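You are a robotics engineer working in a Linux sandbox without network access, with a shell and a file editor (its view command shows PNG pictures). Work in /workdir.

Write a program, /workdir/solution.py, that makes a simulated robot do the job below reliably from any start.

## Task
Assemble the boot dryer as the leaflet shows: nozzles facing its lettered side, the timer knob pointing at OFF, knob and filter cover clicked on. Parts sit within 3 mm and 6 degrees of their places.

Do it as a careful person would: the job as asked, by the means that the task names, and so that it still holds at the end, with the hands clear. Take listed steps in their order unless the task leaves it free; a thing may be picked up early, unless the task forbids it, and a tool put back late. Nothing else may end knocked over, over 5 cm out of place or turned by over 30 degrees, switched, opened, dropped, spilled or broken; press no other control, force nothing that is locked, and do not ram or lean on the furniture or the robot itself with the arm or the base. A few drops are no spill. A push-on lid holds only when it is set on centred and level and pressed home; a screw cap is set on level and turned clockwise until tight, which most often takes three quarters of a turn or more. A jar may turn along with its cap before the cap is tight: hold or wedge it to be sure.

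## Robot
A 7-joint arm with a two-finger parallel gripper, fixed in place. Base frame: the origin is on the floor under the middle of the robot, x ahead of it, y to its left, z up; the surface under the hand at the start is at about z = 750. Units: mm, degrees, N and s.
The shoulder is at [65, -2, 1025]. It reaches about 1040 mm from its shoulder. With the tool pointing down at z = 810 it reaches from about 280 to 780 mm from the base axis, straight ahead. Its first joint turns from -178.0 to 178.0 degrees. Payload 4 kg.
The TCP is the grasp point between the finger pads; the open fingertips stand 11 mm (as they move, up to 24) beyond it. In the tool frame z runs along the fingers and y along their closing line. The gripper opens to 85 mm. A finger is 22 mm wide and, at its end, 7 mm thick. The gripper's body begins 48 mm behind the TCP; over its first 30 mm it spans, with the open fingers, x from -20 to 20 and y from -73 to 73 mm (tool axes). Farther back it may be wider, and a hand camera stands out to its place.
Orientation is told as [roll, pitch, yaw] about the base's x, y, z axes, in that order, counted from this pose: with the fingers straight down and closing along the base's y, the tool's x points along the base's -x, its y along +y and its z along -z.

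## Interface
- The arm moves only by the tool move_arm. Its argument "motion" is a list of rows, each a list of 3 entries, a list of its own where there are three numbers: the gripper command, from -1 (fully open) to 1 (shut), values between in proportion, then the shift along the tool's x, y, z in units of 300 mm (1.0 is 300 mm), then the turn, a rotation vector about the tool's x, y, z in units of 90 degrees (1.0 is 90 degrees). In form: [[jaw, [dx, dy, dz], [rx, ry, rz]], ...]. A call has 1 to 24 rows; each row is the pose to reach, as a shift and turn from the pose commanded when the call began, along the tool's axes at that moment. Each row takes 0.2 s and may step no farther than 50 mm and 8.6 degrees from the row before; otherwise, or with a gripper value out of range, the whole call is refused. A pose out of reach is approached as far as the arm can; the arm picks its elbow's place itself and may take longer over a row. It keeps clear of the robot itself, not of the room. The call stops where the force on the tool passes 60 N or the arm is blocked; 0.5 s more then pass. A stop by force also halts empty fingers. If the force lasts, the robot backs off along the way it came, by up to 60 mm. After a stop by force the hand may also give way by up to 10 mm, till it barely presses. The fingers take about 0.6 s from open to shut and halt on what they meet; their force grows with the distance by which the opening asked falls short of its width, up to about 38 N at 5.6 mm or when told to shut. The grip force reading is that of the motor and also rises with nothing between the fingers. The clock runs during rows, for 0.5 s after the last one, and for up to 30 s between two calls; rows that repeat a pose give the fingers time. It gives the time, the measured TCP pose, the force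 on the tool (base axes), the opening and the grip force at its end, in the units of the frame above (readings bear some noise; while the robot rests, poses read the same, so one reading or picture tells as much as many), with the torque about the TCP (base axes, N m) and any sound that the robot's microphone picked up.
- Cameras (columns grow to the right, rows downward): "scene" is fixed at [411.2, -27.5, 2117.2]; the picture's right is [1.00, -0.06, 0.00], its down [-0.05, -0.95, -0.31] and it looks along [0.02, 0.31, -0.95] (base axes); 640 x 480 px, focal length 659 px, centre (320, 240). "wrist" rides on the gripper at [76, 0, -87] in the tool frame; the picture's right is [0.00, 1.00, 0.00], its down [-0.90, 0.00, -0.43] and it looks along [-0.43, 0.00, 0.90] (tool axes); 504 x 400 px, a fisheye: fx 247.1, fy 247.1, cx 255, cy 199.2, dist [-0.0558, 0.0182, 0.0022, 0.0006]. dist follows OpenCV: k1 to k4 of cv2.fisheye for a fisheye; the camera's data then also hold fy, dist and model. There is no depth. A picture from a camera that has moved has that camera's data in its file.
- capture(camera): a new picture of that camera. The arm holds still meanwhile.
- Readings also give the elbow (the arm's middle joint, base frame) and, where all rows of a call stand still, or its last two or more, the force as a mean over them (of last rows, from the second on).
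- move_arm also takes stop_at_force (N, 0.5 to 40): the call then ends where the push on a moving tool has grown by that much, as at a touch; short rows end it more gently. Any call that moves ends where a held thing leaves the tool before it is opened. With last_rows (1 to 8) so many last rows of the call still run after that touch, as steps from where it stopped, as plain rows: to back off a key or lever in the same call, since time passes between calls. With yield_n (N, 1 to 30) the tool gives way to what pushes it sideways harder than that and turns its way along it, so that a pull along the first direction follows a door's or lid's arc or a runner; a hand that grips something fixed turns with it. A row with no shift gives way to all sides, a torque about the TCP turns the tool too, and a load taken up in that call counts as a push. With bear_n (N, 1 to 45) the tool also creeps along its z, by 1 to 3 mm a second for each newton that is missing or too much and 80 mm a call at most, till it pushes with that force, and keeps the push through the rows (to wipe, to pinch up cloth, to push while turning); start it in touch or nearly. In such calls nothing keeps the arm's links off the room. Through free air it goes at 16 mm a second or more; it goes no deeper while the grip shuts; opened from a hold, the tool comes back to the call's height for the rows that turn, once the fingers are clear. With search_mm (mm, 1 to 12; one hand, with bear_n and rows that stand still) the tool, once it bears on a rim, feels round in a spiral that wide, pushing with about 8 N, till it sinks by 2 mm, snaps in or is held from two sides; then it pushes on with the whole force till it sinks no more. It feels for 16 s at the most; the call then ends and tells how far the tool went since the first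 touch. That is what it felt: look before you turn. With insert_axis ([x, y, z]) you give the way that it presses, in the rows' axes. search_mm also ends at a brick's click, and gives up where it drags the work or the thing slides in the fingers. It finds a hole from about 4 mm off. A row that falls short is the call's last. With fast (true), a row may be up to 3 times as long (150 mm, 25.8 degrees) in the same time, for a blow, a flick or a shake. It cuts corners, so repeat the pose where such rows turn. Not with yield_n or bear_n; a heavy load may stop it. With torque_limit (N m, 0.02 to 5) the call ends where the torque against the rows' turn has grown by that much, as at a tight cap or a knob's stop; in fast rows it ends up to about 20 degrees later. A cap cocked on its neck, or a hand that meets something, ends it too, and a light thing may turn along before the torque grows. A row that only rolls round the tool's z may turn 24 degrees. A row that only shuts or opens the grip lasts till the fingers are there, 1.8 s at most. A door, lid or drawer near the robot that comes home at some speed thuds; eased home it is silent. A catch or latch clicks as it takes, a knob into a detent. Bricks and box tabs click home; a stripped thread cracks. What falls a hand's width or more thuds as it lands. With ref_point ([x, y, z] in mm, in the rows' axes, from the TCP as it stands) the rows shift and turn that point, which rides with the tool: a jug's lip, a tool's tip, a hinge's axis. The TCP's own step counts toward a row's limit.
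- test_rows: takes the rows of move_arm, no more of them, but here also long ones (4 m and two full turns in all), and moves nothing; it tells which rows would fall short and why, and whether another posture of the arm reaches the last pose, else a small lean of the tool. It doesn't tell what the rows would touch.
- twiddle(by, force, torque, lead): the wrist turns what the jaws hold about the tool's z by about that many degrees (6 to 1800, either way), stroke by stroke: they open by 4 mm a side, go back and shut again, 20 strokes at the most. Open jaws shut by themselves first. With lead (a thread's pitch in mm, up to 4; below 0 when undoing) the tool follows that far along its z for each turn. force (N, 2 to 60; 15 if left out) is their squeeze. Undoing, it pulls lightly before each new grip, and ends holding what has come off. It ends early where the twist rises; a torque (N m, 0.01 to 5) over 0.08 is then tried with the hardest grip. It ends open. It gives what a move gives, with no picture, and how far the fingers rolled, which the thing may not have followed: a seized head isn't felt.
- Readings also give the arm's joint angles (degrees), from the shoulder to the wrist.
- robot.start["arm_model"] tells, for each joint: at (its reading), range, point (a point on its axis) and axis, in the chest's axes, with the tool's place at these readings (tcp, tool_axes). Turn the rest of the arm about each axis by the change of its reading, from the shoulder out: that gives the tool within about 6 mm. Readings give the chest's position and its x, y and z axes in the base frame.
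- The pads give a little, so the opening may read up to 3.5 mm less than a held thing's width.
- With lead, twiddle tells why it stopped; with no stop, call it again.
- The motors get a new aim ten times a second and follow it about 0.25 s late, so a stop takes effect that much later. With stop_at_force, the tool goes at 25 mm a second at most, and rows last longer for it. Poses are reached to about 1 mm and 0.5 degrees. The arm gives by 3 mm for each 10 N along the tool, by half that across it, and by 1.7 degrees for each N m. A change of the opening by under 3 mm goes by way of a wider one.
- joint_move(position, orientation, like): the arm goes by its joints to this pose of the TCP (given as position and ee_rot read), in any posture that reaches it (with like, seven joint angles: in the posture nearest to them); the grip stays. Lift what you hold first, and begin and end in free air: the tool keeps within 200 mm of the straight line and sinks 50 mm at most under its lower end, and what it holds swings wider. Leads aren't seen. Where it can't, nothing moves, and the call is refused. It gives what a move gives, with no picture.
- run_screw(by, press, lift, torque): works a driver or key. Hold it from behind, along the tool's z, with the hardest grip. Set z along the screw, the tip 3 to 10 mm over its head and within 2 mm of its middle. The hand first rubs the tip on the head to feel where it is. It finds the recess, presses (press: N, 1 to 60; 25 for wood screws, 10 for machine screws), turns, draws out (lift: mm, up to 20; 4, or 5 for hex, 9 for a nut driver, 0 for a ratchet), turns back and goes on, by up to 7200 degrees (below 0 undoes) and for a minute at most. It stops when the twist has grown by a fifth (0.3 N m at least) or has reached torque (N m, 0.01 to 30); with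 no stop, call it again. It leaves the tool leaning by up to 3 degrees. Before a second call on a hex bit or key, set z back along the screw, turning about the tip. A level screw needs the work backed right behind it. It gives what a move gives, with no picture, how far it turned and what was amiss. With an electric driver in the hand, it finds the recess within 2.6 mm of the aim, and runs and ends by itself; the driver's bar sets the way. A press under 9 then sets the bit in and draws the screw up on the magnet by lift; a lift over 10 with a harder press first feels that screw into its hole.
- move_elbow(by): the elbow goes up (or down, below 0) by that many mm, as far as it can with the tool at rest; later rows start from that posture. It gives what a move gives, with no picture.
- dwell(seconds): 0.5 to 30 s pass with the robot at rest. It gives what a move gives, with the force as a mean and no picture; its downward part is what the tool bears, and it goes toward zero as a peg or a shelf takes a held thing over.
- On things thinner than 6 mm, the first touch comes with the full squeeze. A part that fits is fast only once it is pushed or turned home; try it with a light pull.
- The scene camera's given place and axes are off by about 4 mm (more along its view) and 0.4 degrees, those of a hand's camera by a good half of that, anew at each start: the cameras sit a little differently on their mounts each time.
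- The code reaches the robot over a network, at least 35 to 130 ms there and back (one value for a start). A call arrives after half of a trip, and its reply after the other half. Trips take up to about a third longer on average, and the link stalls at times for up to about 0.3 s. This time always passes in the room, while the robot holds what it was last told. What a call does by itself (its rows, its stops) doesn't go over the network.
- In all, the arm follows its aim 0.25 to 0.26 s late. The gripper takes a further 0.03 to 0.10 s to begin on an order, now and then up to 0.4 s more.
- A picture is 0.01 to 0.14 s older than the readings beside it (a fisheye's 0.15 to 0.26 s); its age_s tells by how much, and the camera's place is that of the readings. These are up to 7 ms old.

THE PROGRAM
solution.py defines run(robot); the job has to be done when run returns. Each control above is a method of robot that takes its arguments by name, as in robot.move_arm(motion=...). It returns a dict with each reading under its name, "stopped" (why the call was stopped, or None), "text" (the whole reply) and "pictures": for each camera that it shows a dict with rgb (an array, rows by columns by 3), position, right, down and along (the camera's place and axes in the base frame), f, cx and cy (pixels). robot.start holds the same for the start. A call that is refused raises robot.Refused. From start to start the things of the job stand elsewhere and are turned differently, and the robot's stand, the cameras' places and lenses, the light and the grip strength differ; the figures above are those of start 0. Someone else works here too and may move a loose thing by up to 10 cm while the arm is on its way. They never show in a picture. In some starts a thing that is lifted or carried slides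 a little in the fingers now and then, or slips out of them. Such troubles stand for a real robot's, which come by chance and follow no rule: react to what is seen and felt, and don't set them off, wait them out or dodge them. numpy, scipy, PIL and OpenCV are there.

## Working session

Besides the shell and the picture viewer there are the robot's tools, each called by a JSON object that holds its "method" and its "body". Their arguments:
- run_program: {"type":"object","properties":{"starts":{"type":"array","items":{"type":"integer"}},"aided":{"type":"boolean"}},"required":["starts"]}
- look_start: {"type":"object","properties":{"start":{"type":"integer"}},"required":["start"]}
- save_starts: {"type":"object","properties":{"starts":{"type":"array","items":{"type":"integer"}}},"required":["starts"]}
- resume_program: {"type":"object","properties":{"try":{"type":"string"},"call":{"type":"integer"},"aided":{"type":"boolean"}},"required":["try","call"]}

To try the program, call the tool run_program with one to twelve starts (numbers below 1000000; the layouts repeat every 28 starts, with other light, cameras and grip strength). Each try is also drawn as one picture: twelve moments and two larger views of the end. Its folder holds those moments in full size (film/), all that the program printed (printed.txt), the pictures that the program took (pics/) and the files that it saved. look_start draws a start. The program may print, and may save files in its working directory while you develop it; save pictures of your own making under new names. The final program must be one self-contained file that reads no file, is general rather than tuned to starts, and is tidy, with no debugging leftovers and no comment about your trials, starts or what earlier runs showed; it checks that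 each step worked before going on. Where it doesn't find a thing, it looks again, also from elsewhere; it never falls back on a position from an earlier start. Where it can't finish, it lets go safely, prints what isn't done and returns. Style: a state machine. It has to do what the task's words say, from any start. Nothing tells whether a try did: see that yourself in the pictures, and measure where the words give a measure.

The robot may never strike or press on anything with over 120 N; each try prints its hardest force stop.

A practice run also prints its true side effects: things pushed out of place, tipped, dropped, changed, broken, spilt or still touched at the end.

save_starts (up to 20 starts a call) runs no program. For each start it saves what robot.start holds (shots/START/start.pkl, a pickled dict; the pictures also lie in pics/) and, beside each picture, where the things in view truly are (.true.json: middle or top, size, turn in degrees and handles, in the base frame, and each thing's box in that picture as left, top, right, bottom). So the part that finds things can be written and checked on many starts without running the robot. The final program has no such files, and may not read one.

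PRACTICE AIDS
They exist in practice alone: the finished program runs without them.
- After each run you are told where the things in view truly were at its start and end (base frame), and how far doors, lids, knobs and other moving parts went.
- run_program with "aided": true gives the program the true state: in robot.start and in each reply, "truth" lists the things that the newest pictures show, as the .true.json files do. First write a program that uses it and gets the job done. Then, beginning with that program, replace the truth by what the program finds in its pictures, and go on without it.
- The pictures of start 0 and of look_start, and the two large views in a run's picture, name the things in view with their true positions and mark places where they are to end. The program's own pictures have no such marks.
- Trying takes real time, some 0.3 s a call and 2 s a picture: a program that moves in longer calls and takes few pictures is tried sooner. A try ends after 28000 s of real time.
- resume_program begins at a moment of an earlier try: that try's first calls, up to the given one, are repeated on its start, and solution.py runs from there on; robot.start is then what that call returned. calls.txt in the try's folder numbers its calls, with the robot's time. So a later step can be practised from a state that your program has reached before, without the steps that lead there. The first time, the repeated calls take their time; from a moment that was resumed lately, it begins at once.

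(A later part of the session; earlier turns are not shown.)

{"method": "run_program", "body": {"starts": [1,2,3,4,5,6,7,9,10,21,11,12], "aided": true}}

```text
start 1: the program ran to its end; ended at 498 s after 177 calls; force stops 0; side effects: none; picture: runs/019_start1/film.png
truly, at the start (base frame, mm): boot dryer base middle [354.0, 497.0, 787.0], turned 4.0 degrees; grey air tube middle [121.0, 526.0, 798.0], turned 2.0 degrees; orange nozzle middle [164.0, 429.0, 792.0], turned -40.0 degrees; grey air tube middle [557.0, 606.0, 798.0], turned 93.0 degrees; orange nozzle middle [497.0, 327.0, 792.0], turned -28.0 degrees; grey air tube middle [70.0, 381.0, 798.0], turned -1.0 degrees; teal extension tube middle [-14.0, 623.0, 783.0], turned -142.0 degrees; orange nozzle middle [57.0, 452.0, 792.0], turned 107.0 degrees; grey air tube middle [588.0, 464.0, 798.0], turned -134.0 degrees; teal extension tube middle [629.0, 336.0, 783.0], turned 17.0 degrees; orange nozzle middle [621.0, 563.0, 792.0], turned 171.0 degrees; black odour filter middle [247.0, 351.0, 767.0], turned 10.0 degrees; blue filter cover middle [416.0, 338.0, 762.0], turned -171.0 degrees; red timer knob middle [313.0, 321.0, 759.0], turned -63.0 degrees; black brush middle [-105.0, 410.0, 766.0], turned -23.0 degrees
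truly, at the end (base frame, mm): boot dryer base middle [354.0, 497.0, 787.0], turned 4.0 degrees; grey air tube middle [121.0, 526.0, 798.0], turned 2.0 degrees; orange nozzle middle [164.0, 429.0, 792.0], turned -40.0 degrees; grey air tube middle [557.0, 606.0, 798.0], turned 93.0 degrees; orange nozzle middle [497.0, 327.0, 792.0], turned -28.0 degrees; grey air tube middle [70.0, 381.0, 798.0], turned -1.0 degrees; teal extension tube middle [-14.0, 623.0, 783.0], turned -142.0 degrees; orange nozzle middle [57.0, 452.0, 792.0], turned 107.0 degrees; grey air tube middle [588.0, 464.0, 798.0], turned -134.0 degrees; teal extension tube middle [629.0, 336.0, 783.0], turned 17.0 degrees; orange nozzle middle [621.0, 563.0, 792.0], turned 171.0 degrees; blue filter cover middle [352.0, 533.0, 828.0], turned 148.0 degrees; red timer knob middle [357.0, 457.0, 812.0], turned 4.0 degrees; black brush middle [-105.0, 410.0, 766.0], turned -23.0 degrees; yellow brush middle [-215.0, 350.0, 766.0], turned 17.0 degrees; blue spacer middle [-135.0, 525.0, 759.0], turned -23.0 degrees
filled 3 clock 498.2 cpu 192

start 2: the program ran to its end; ended at 1092 s after 479 calls; force stops 0; side effects: none; picture: runs/019_start2/film.png
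truly, at the start (base frame, mm): boot dryer base middle [535.0, 266.0, 787.0], turned -129.0 degrees; grey air tube middle [384.0, 340.0, 798.0], turned 48.0 degrees; orange nozzle middle [216.0, 276.0, 792.0], turned 150.0 degrees; grey air tube middle [718.0, 184.0, 798.0], turned 96.0 degrees; orange nozzle middle [601.0, -3.0, 792.0], turned 34.0 degrees; grey air tube middle [209.0, 425.0, 798.0], turned -127.0 degrees; teal extension tube middle [292.0, 565.0, 783.0], turned -5.0 degrees; orange nozzle middle [365.0, 446.0, 792.0], turned -179.0 degrees; grey air tube middle [743.0, 93.0, 798.0], turned -15.0 degrees; teal extension tube middle [825.0, 164.0, 783.0], turned -91.0 degrees; orange nozzle middle [631.0, 112.0, 792.0], turned 137.0 degrees; black odour filter middle [367.0, 180.0, 767.0], turned -44.0 degrees; blue filter cover middle [497.0, 45.0, 762.0], turned 9.0 degrees; red timer knob middle [424.0, 106.0, 759.0], turned -62.0 degrees
truly, at the end (base frame, mm): boot dryer base middle [535.0, 266.0, 787.0], turned -129.0 degrees; grey air tube middle [551.0, 355.0, 852.0], turned 9.0 degrees; orange nozzle middle [216.0, 276.0, 792.0], turned 150.0 degrees; grey air tube middle [618.0, 301.0, 852.0], turned 37.0 degrees; orange nozzle middle [886.0, 206.0, 777.0], turned -21.0 degrees; grey air tube middle [451.0, 231.0, 852.0], turned 166.0 degrees; teal extension tube middle [618.0, 301.0, 917.0], turned -19.0 degrees; orange nozzle middle [543.0, 361.0, 926.0], turned -129.0 degrees; grey air tube middle [517.0, 177.0, 852.0], turned -9.0 degrees; teal extension tube middle [517.0, 177.0, 917.0], turned 70.0 degrees; orange nozzle middle [443.0, 236.0, 926.0], turned -128.0 degrees; blue filter cover middle [562.0, 243.0, 828.0],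 turned 14.0 degrees; red timer knob middle [504.0, 291.0, 812.0], turned -129.0 degrees
filled 11 clock 1092.1 cpu 216

start 3: the program ran to its end; ended at 1664 s after 674 calls; force stops 0; side effects: none; picture: runs/019_start3/film.png
truly, at the start (base frame, mm): boot dryer base middle [287.0, 516.0, 787.0], turned -46.0 degrees; grey air tube middle [221.0, 782.0, 798.0], turned -65.0 degrees; orange nozzle middle [43.0, 592.0, 792.0], turned -164.0 degrees; grey air tube middle [502.0, 438.0, 798.0], turned -16.0 degrees; orange nozzle middle [423.0, 382.0, 792.0], turned 175.0 degrees; grey air tube middle [202.0, 660.0, 798.0], turned 151.0 degrees; teal extension tube middle [348.0, 649.0, 783.0], turned -96.0 degrees; orange nozzle middle [141.0, 692.0, 792.0], turned -32.0 degrees; grey air tube middle [546.0, 361.0, 798.0], turned 2.0 degrees; teal extension tube middle [35.0, 493.0, 783.0], turned -44.0 degrees; orange nozzle middle [363.0, 199.0, 792.0], turned -12.0 degrees; black odour filter middle [111.0, 555.0, 767.0], turned -45.0 degrees; blue filter cover middle [270.0, 333.0, 762.0], turned 139.0 degrees; red timer knob middle [135.0, 469.0, 759.0], turned 16.0 degrees
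truly, at the end (base frame, mm): boot dryer base middle [287.0, 515.0, 787.0], turned -46.0 degrees; grey air tube middle [200.0, 543.0, 852.0], turned -65.0 degrees; orange nozzle middle [43.0, 592.0, 792.0], turned -164.0 degrees; grey air tube middle [353.0, 431.0, 820.0], turned -160.0 degrees; orange nozzle middle [423.0, 382.0, 792.0], turned 175.0 degrees; grey air tube middle [262.0, 604.0, 852.0], turned 105.0 degrees; teal extension tube middle [348.0, 649.0, 783.0], turned -96.0 degrees; orange nozzle middle [141.0, 692.0, 792.0], turned -32.0 degrees; grey air tube middle [374.0, 488.0, 852.0], turned 31.0 degrees; teal extension tube middle [35.0, 493.0, 783.0], turned -44.0 degrees; orange nozzle middle [363.0, 199.0, 792.0], turned -12.0 degrees; blue filter cover middle [313.0, 540.0, 828.0], turned 153.0 degrees; red timer knob middle [258.0, 488.0, 812.0], turned -45.0 degrees
filled 6 clock 1664.2 cpu 281

start 4: the program ran to its end; ended at 1859 s after 718 calls; force stops 0; side effects: none; picture: runs/019_start4/film.png
truly, at the start (base frame, mm): boot dryer base middle [454.0, 473.0, 787.0], turned -45.0 degrees; grey air tube middle [461.0, 646.0, 798.0], turned -45.0 degrees; orange nozzle middle [194.0, 452.0, 792.0], turned -14.0 degrees; grey air tube middle [365.0, 235.0, 798.0], turned -86.0 degrees; orange nozzle middle [475.0, 198.0, 792.0], turned 134.0 degrees; grey air tube middle [312.0, 713.0, 798.0], turned 87.0 degrees; teal extension tube middle [89.0, 535.0, 783.0], turned -59.0 degrees; orange nozzle middle [197.0, 587.0, 792.0], turned 54.0 degrees; grey air tube middle [683.0, 313.0, 798.0], turned -100.0 degrees; teal extension tube middle [310.0, 552.0, 783.0], turned -128.0 degrees; orange nozzle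 middle [569.0, 314.0, 792.0], turned -56.0 degrees; black odour filter middle [279.0, 392.0, 767.0], turned -48.0 degrees; blue filter cover middle [384.0, 354.0, 762.0], turned -169.0 degrees; red timer knob middle [326.0, 297.0, 759.0], turned 58.0 degrees
truly, at the end (base frame, mm): boot dryer base middle [454.0, 473.0, 787.0], turned -45.0 degrees; grey air tube middle [288.0, 413.0, 798.0], turned -44.0 degrees; orange nozzle middle [194.0, 452.0, 792.0], turned -14.0 degrees; grey air tube middle [365.0, 235.0, 798.0], turned -86.0 degrees; orange nozzle middle [475.0, 198.0, 792.0], turned 134.0 degrees; grey air tube middle [312.0, 713.0, 798.0], turned 87.0 degrees; teal extension tube middle [89.0, 535.0, 783.0], turned -59.0 degrees; orange nozzle middle [197.0, 587.0, 792.0], turned 54.0 degrees; grey air tube middle [683.0, 313.0, 798.0], turned -100.0 degrees; teal extension tube middle [310.0, 552.0, 783.0], turned -128.0 degrees; orange nozzle middle [569.0, 314.0, 792.0], turned -56.0 degrees; black odour filter middle [481.0, 502.0, 835.0], turned 62.0 degrees; blue filter cover middle [384.0, 354.0, 762.0], turned -169.0 degrees; red timer knob middle [326.0, 297.0, 759.0], turned 58.0 degrees
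filled 0 clock 1858.7 cpu 325

start 5: the program ran to its end; ended at 248 s after 96 calls; force stops 0; side effects: none; picture: runs/019_start5/film.png
truly, at the start (base frame, mm): boot dryer base middle [432.0, 488.0, 787.0], turned -49.0 degrees; grey air tube middle [328.0, 634.0, 798.0], turned -63.0 degrees; orange nozzle middle [147.0, 414.0, 792.0], turned 21.0 degrees; grey air tube middle [598.0, 294.0, 798.0], turned -143.0 degrees; orange nozzle middle [473.0, 129.0, 792.0], turned 38.0 degrees; grey air tube middle [83.0, 536.0, 798.0], turned 114.0 degrees; teal extension tube middle [197.0, 346.0, 783.0], turned 56.0 degrees; orange nozzle middle [157.0, 578.0, 792.0], turned -165.0 degrees; grey air tube middle [545.0, 97.0, 798.0], turned -124.0 degrees; teal extension tube middle [499.0, 235.0, 783.0], turned -88.0 degrees; orange nozzle middle [602.0, 204.0, 792.0], turned 141.0 degrees; black odour filter middle [332.0, 343.0, 767.0], turned -32.0 degrees; blue filter cover middle [271.0, 293.0, 762.0], turned -21.0 degrees; red timer knob middle [350.0, 268.0, 759.0], turned -128.0 degrees
truly, at the end (base frame, mm): boot dryer base middle [432.0, 488.0, 787.0], turned -49.0 degrees; grey air tube middle [328.0, 634.0, 798.0], turned -63.0 degrees; orange nozzle middle [147.0, 414.0, 792.0], turned 21.0 degrees; grey air tube middle [598.0, 294.0, 798.0], turned -143.0 degrees; orange nozzle middle [473.0, 129.0, 792.0], turned 38.0 degrees; grey air tube middle [83.0, 536.0, 798.0], turned 114.0 degrees; teal extension tube middle [197.0, 346.0, 783.0], turned 56.0 degrees; orange nozzle middle [157.0, 578.0, 792.0], turned -165.0 degrees; grey air tube middle [545.0, 97.0, 798.0], turned -124.0 degrees; teal extension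 tube middle [499.0, 235.0, 783.0], turned -88.0 degrees; orange nozzle middle [602.0, 204.0, 792.0], turned 141.0 degrees; black odour filter middle [463.0, 514.0, 834.0], turned -61.0 degrees; blue filter cover middle [271.0, 293.0, 762.0], turned -21.0 degrees; red timer knob middle [350.0, 268.0, 759.0], turned -128.0 degrees
filled 0 clock 248.0 cpu 52

start 6: the program ran to its end; ended at 1273 s after 514 calls; force stops 0; side effects: air nozzle on the floor; picture: runs/019_start6/film.png
truly, at the start (base frame, mm): boot dryer base middle [365.0, 488.0, 787.0], turned -47.0 degrees; grey air tube middle [123.0, 766.0, 798.0], turned -31.0 degrees; orange nozzle middle [153.0, 475.0, 792.0], turned -81.0 degrees; grey air tube middle [594.0, 344.0, 798.0], turned 48.0 degrees; orange nozzle middle [418.0, 208.0, 792.0], turned 37.0 degrees; grey air tube middle [390.0, 638.0, 798.0], turned 90.0 degrees; teal extension tube middle [126.0, 665.0, 783.0], turned 83.0 degrees; orange nozzle middle [225.0, 677.0, 792.0], turned 97.0 degrees; grey air tube middle [552.0, 475.0, 798.0], turned -131.0 degrees; teal extension tube middle [451.0, 318.0, 783.0], turned -138.0 degrees; orange nozzle middle [532.0, 209.0, 792.0], turned 130.0 degrees; black odour filter middle [188.0, 573.0, 767.0], turned -68.0 degrees; blue filter cover middle [260.0, 319.0, 762.0], turned -179.0 degrees; red timer knob middle [242.0, 428.0, 759.0], turned -68.0 degrees; black brush middle [4.0, 718.0, 766.0], turned -68.0 degrees
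truly, at the end (base frame, mm): boot dryer base middle [364.0, 488.0, 787.0], turned -47.0 degrees; grey air tube middle [394.0, 406.0, 857.0], turned -76.0 degrees; orange nozzle middle [338.0, 495.0, 832.0], turned 61.0 degrees; grey air tube middle [278.0, 509.0, 857.0], turned 103.0 degrees; orange nozzle middle [190.0, -59.0, 70.0], turned -25.0 degrees; grey air tube middle [342.0, 575.0, 852.0], turned 74.0 degrees; teal extension tube middle [240.0, 557.0, 769.0], turned -47.0 degrees; grey air tube middle [394.0, 444.0, 829.0], turned 13.0 degrees; teal extension tube middle [654.0, 478.0, 769.0], turned 97.0 degrees; orange nozzle middle [221.0, 735.0, 770.0], turned 19.0 degrees; blue filter cover middle [390.0, 512.0, 828.0], turned 164.0 degrees; red timer knob middle [335.0, 461.0, 812.0], turned -47.0 degrees
filled 12 clock 1272.8 cpu 304

start 7: the program ran to its end; ended at 5814 s after 2276 calls; force stops 0; side effects: none; picture: runs/019_start7/film.png
truly, at the start (base frame, mm): boot dryer base middle [401.0, 593.0, 787.0], turned -58.0 degrees; grey air tube middle [115.0, 602.0, 798.0], turned -83.0 degrees; orange nozzle middle [208.0, 549.0, 792.0], turned -29.0 degrees; grey air tube middle [600.0, 413.0, 798.0], turned -56.0 degrees; orange nozzle middle [492.0, 349.0, 792.0], turned 70.0 degrees; grey air tube middle [311.0, 412.0, 798.0], turned -21.0 degrees; teal extension tube middle [248.0, 679.0, 783.0], turned -146.0 degrees; orange nozzle middle [154.0, 672.0, 792.0], turned -62.0 degrees; grey air tube middle [523.0, 466.0, 798.0], turned -117.0 degrees; teal extension tube middle [702.0, 378.0, 783.0], turned -97.0 degrees; orange nozzle middle [516.0, 221.0, 792.0], turned -76.0 degrees; black odour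 filter middle [276.0, 498.0, 767.0], turned -14.0 degrees; blue filter cover middle [356.0, 322.0, 762.0], turned 125.0 degrees; red timer knob middle [357.0, 451.0, 759.0], turned 130.0 degrees
truly, at the end (base frame, mm): boot dryer base middle [401.0, 593.0, 787.0], turned -58.0 degrees; grey air tube middle [370.0, 1205.0, 769.0], turned 75.0 degrees; orange nozzle middle [208.0, 549.0, 792.0], turned -29.0 degrees; grey air tube middle [480.0, 548.0, 852.0], turned -40.0 degrees; orange nozzle middle [492.0, 349.0, 792.0], turned 70.0 degrees; grey air tube middle [322.0, 638.0, 852.0], turned -19.0 degrees; teal extension tube middle [248.0, 679.0, 783.0], turned -146.0 degrees; orange nozzle middle [154.0, 672.0, 792.0], turned -62.0 degrees; grey air tube middle [395.0, 684.0, 852.0], turned -100.0 degrees; teal extension tube middle [702.0, 378.0, 783.0], turned -97.0 degrees; orange nozzle middle [516.0, 221.0, 792.0], turned -76.0 degrees; blue filter cover middle [431.0, 612.0, 828.0], turned 127.0 degrees; red timer knob middle [367.0, 572.0, 812.0], turned -58.0 degrees
filled 6 clock 5813.7 cpu 1009

start 9: the program ran to its end; ended at 280 s after 95 calls; force stops 0; side effects: none; picture: runs/019_start9/film.png
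truly, at the start (base frame, mm): boot dryer base middle [526.0, 292.0, 787.0], turned 150.0 degrees; grey air tube middle [387.0, 170.0, 798.0], turned -32.0 degrees; orange nozzle middle [266.0, 329.0, 792.0], turned -48.0 degrees; grey air tube middle [732.0, 144.0, 798.0], turned 92.0 degrees; orange nozzle middle [578.0, -22.0, 792.0], turned -169.0 degrees; grey air tube middle [305.0, 260.0, 798.0], turned 45.0 degrees; teal extension tube middle [360.0, 514.0, 783.0], turned -134.0 degrees; orange nozzle middle [221.0, 409.0, 792.0], turned -14.0 degrees; grey air tube middle [860.0, 184.0, 798.0], turned -6.0 degrees; teal extension tube middle [639.0, 62.0, 783.0], turned 114.0 degrees; orange nozzle middle [746.0, 48.0, 792.0], turned -77.0 degrees; black odour filter middle [329.0, 382.0, 767.0], turned -20.0 degrees; blue filter cover middle [501.0, 55.0, 762.0], turned -17.0 degrees; red timer knob middle [296.0, 178.0, 759.0], turned -68.0 degrees; black brush middle [145.0, 506.0, 766.0], turned -68.0 degrees
truly, at the end (base frame, mm): boot dryer base middle [526.0, 292.0, 787.0], turned 150.0 degrees; grey air tube middle [387.0, 170.0, 798.0], turned -32.0 degrees; orange nozzle middle [464.0, 143.0, 792.0], turned -75.0 degrees; grey air tube middle [732.0, 144.0, 798.0], turned 92.0 degrees; orange nozzle middle [578.0, -22.0, 792.0], turned -169.0 degrees; grey air tube middle [451.0, 487.0, 798.0], turned 15.0 degrees; teal extension tube middle [360.0, 514.0, 783.0], turned -134.0 degrees; orange nozzle middle [221.0, 409.0, 792.0], turned -14.0 degrees; grey air tube middle [860.0, 184.0, 798.0], turned -6.0 degrees; teal extension tube middle [639.0, 62.0, 783.0], turned 114.0 degrees; orange nozzle middle [746.0, 48.0, 792.0], turned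 -77.0 degrees; black odour filter middle [393.0, 336.0, 770.0], turned -128.0 degrees; blue filter cover middle [501.0, 55.0, 762.0], turned -17.0 degrees; red timer knob middle [296.0, 178.0, 759.0], turned -68.0 degrees
filled 0 clock 280.2 cpu 109

start 10: the program ran to its end; ended at 1721 s after 726 calls; force stops 0; side effects: none; picture: runs/019_start10/film.png
truly, at the start (base frame, mm): boot dryer base middle [521.0, 508.0, 787.0], turned -51.0 degrees; grey air tube middle [232.0, 615.0, 798.0], turned 87.0 degrees; orange nozzle middle [223.0, 500.0, 792.0], turned 178.0 degrees; grey air tube middle [686.0, 418.0, 798.0], turned 113.0 degrees; orange nozzle middle [489.0, 256.0, 792.0], turned 32.0 degrees; grey air tube middle [388.0, 698.0, 798.0], turned 77.0 degrees; teal extension tube middle [302.0, 645.0, 783.0], turned 84.0 degrees; orange nozzle middle [261.0, 788.0, 792.0], turned 130.0 degrees; grey air tube middle [454.0, 352.0, 798.0], turned -33.0 degrees; teal extension tube middle [368.0, 441.0, 783.0], turned -65.0 degrees; orange nozzle middle [672.0, 308.0, 792.0], turned 139.0 degrees; black odour filter middle [293.0, 541.0, 767.0], turned -21.0 degrees; blue filter cover middle [387.0, 310.0, 762.0], turned 73.0 degrees; red timer knob middle [297.0, 375.0, 759.0], turned -58.0 degrees
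truly, at the end (base frame, mm): boot dryer base middle [521.0, 508.0, 787.0], turned -51.0 degrees; grey air tube middle [437.0, 542.0, 852.0], turned 67.0 degrees; orange nozzle middle [495.0, 589.0, 976.0], turned -50.0 degrees; grey air tube middle [604.0, 473.0, 852.0], turned 122.0 degrees; orange nozzle middle [429.0, 536.0, 926.0], turned -50.0 degrees; grey air tube middle [538.0, 418.0, 852.0], turned 57.0 degrees; teal extension tube middle [605.0, 473.0, 917.0], turned 49.0 degrees; orange nozzle middle [597.0, 466.0, 976.0], turned -50.0 degrees; grey air tube middle [504.0, 596.0, 852.0], turned 130.0 degrees; teal extension tube middle [503.0, 596.0, 917.0], turned -114.0 degrees; orange nozzle middle [530.0, 411.0, 926.0], turned -49.0 degrees; blue filter cover middle [548.0, 530.0, 828.0], turned 82.0 degrees; red timer knob middle [490.0, 482.0, 812.0], turned -51.0 degrees
filled 13 clock 1721.0 cpu 299

start 21: the program ran to its end; ended at 4912 s after 2100 calls; force stops 0; side effects: air extension on the floor; picture: runs/019_start21/film.png
truly, at the start (base frame, mm): boot dryer base middle [441.0, -480.0, 787.0], turned -90.0 degrees; grey air tube middle [362.0, -138.0, 798.0], turned 86.0 degrees; orange nozzle middle [264.0, -300.0, 792.0], turned 78.0 degrees; grey air tube middle [235.0, -468.0, 798.0], turned 1.0 degrees; orange nozzle middle [399.0, -679.0, 792.0], turned 62.0 degrees; grey air tube middle [567.0, -431.0, 798.0], turned 106.0 degrees; teal extension tube middle [650.0, -277.0, 783.0], turned -45.0 degrees; orange nozzle middle [313.0, -222.0, 792.0], turned -87.0 degrees; grey air tube middle [489.0, -787.0, 798.0], turned -109.0 degrees; teal extension tube middle [324.0, -591.0, 783.0],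 turned -25.0 degrees; orange nozzle middle [299.0, -749.0, 792.0], turned 140.0 degrees; black odour filter middle [242.0, -405.0, 767.0], turned -102.0 degrees; blue filter cover middle [241.0, -652.0, 762.0], turned -107.0 degrees; red timer knob middle [291.0, -471.0, 759.0], turned 92.0 degrees; blue spacer middle [475.0, -15.0, 759.0], turned -113.0 degrees; black brush middle [360.0, -45.0, 766.0], turned -113.0 degrees
truly, at the end (base frame, mm): boot dryer base middle [480.0, -445.0, 787.0], turned -64.0 degrees; grey air tube middle [483.0, -354.0, 852.0], turned 86.0 degrees; orange nozzle middle [264.0, -300.0, 792.0], turned 78.0 degrees; grey air tube middle [486.0, -479.0, 827.0], turned 93.0 degrees; orange nozzle middle [399.0, -679.0, 792.0], turned 62.0 degrees; grey air tube middle [572.0, -640.0, 769.0], turned -1.0 degrees; teal extension tube middle [553.0, -498.0, 837.0], turned -20.0 degrees; orange nozzle middle [313.0, -222.0, 792.0], turned -87.0 degrees; grey air tube middle [406.0, -392.0, 852.0], turned -4.0 degrees; orange nozzle middle [299.0, -749.0, 792.0], turned 140.0 degrees; blue filter cover middle [512.0, -429.0, 828.0], turned -36.0 degrees; red timer knob middle [444.0, -462.0, 812.0], turned -64.0 degrees; black brush middle [360.0, -45.0, 766.0], turned -113.0 degrees
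filled 7 clock 4911.6 cpu 421

start 11: the program ran to its end; ended at 4796 s after 1855 calls; force stops 0; side effects: air nozzle on the floor; picture: runs/019_start11/film.png
truly, at the start (base frame, mm): boot dryer base middle [372.0, 441.0, 787.0], turned -45.0 degrees; grey air tube middle [203.0, 695.0, 798.0], turned -94.0 degrees; orange nozzle middle [78.0, 490.0, 792.0], turned 59.0 degrees; grey air tube middle [546.0, 281.0, 798.0], turned -19.0 degrees; orange nozzle middle [396.0, 155.0, 792.0], turned -13.0 degrees; grey air tube middle [352.0, 658.0, 798.0], turned 82.0 degrees; teal extension tube middle [298.0, 706.0, 783.0], turned 158.0 degrees; orange nozzle middle [143.0, 576.0, 792.0], turned 16.0 degrees; grey air tube middle [422.0, 585.0, 798.0], turned -124.0 degrees; teal extension tube middle [655.0, 293.0, 783.0], turned 133.0 degrees; orange nozzle middle [527.0, 185.0, 792.0], turned 165.0 degrees; black odour filter middle [181.0, 402.0, 767.0], turned -81.0 degrees; blue filter cover middle [306.0, 283.0, 762.0], turned -46.0 degrees; red timer knob middle [259.0, 369.0, 759.0], turned 111.0 degrees; black brush middle [3.0, 718.0, 766.0], turned -68.0 degrees
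truly, at the end (base frame, mm): boot dryer base middle [372.0, 441.0, 787.0], turned -45.0 degrees; grey air tube middle [398.0, 353.0, 852.0], turned -124.0 degrees; orange nozzle middle [-110.0, 259.0, 27.0], turned -84.0 degrees; grey air tube middle [284.0, 466.0, 852.0], turned 87.0 degrees; orange nozzle middle [391.0, 346.0, 926.0], turned -44.0 degrees; grey air tube middle [345.0, 527.0, 852.0], turned 51.0 degrees; teal extension tube middle [346.0, 527.0, 917.0], turned 142.0 degrees; orange nozzle middle [339.0, 520.0, 976.0], turned -45.0 degrees; grey air tube middle [458.0, 415.0, 852.0], turned -65.0 degrees; teal extension tube middle [459.0, 415.0, 917.0], turned -152.0 degrees; orange nozzle middle [277.0, 459.0, 926.0], turned -45.0 degrees; blue filter cover middle [397.0, 466.0, 828.0], turned -32.0 degrees; red timer knob middle [343.0, 412.0, 812.0], turned -46.0 degrees
filled 12 clock 4796.4 cpu 948

start 12: the program ran to its end; ended at 1636 s after 723 calls; force stops 0; side effects: none; picture: runs/019_start12/film.png
truly, at the start (base frame, mm): boot dryer base middle [690.0, 148.0, 787.0], turned -94.0 degrees; grey air tube middle [474.0, 264.0, 798.0], turned 166.0 degrees; orange nozzle middle [559.0, 323.0, 792.0], turned -56.0 degrees; grey air tube middle [833.0, 131.0, 798.0], turned -174.0 degrees; orange nozzle middle [543.0, -45.0, 792.0], turned -138.0 degrees; grey air tube middle [762.0, 437.0, 798.0], turned -24.0 degrees; teal extension tube middle [595.0, 425.0, 783.0], turned 111.0 degrees; orange nozzle middle [676.0, 371.0, 792.0], turned -123.0 degrees; grey air tube middle [756.0, -163.0, 798.0], turned -148.0 degrees; teal extension tube middle [627.0, -78.0, 783.0], turned -65.0 degrees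; orange nozzle middle [512.0, -194.0, 792.0], turned -123.0 degrees; black odour filter middle [538.0, 221.0, 767.0], turned -111.0 degrees; blue filter cover middle [550.0, 120.0, 762.0], turned 169.0 degrees; red timer knob middle [466.0, 124.0, 759.0], turned -122.0 degrees
truly, at the end (base frame, mm): boot dryer base middle [690.0, 148.0, 787.0], turned -94.0 degrees; grey air tube middle [739.0, 224.0, 852.0], turned 107.0 degrees; orange nozzle middle [643.0, 230.0, 926.0], turned -94.0 degrees; grey air tube middle [653.0, 230.0, 852.0], turned -164.0 degrees; orange nozzle middle [683.0, 111.0, 826.0], turned 22.0 degrees; grey air tube middle [544.0, -75.0, 769.0], turned -172.0 degrees; teal extension tube middle [728.0, 65.0, 917.0], turned 18.0 degrees; orange nozzle middle [676.0, 371.0, 792.0], turned -123.0 degrees; grey air tube middle [728.0, 65.0, 852.0], turned -78.0 degrees; teal extension tube middle [739.0, 225.0, 917.0], turned -63.0 degrees; orange nozzle middle [665.0, -12.0, 770.0], turned -53.0 degrees; blue filter cover middle [726.0, 145.0, 828.0], turned 165.0 degrees; red timer knob middle [650.0, 150.0, 812.0], turned -95.0 degrees
filled 10 clock 1635.8 cpu 272
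```

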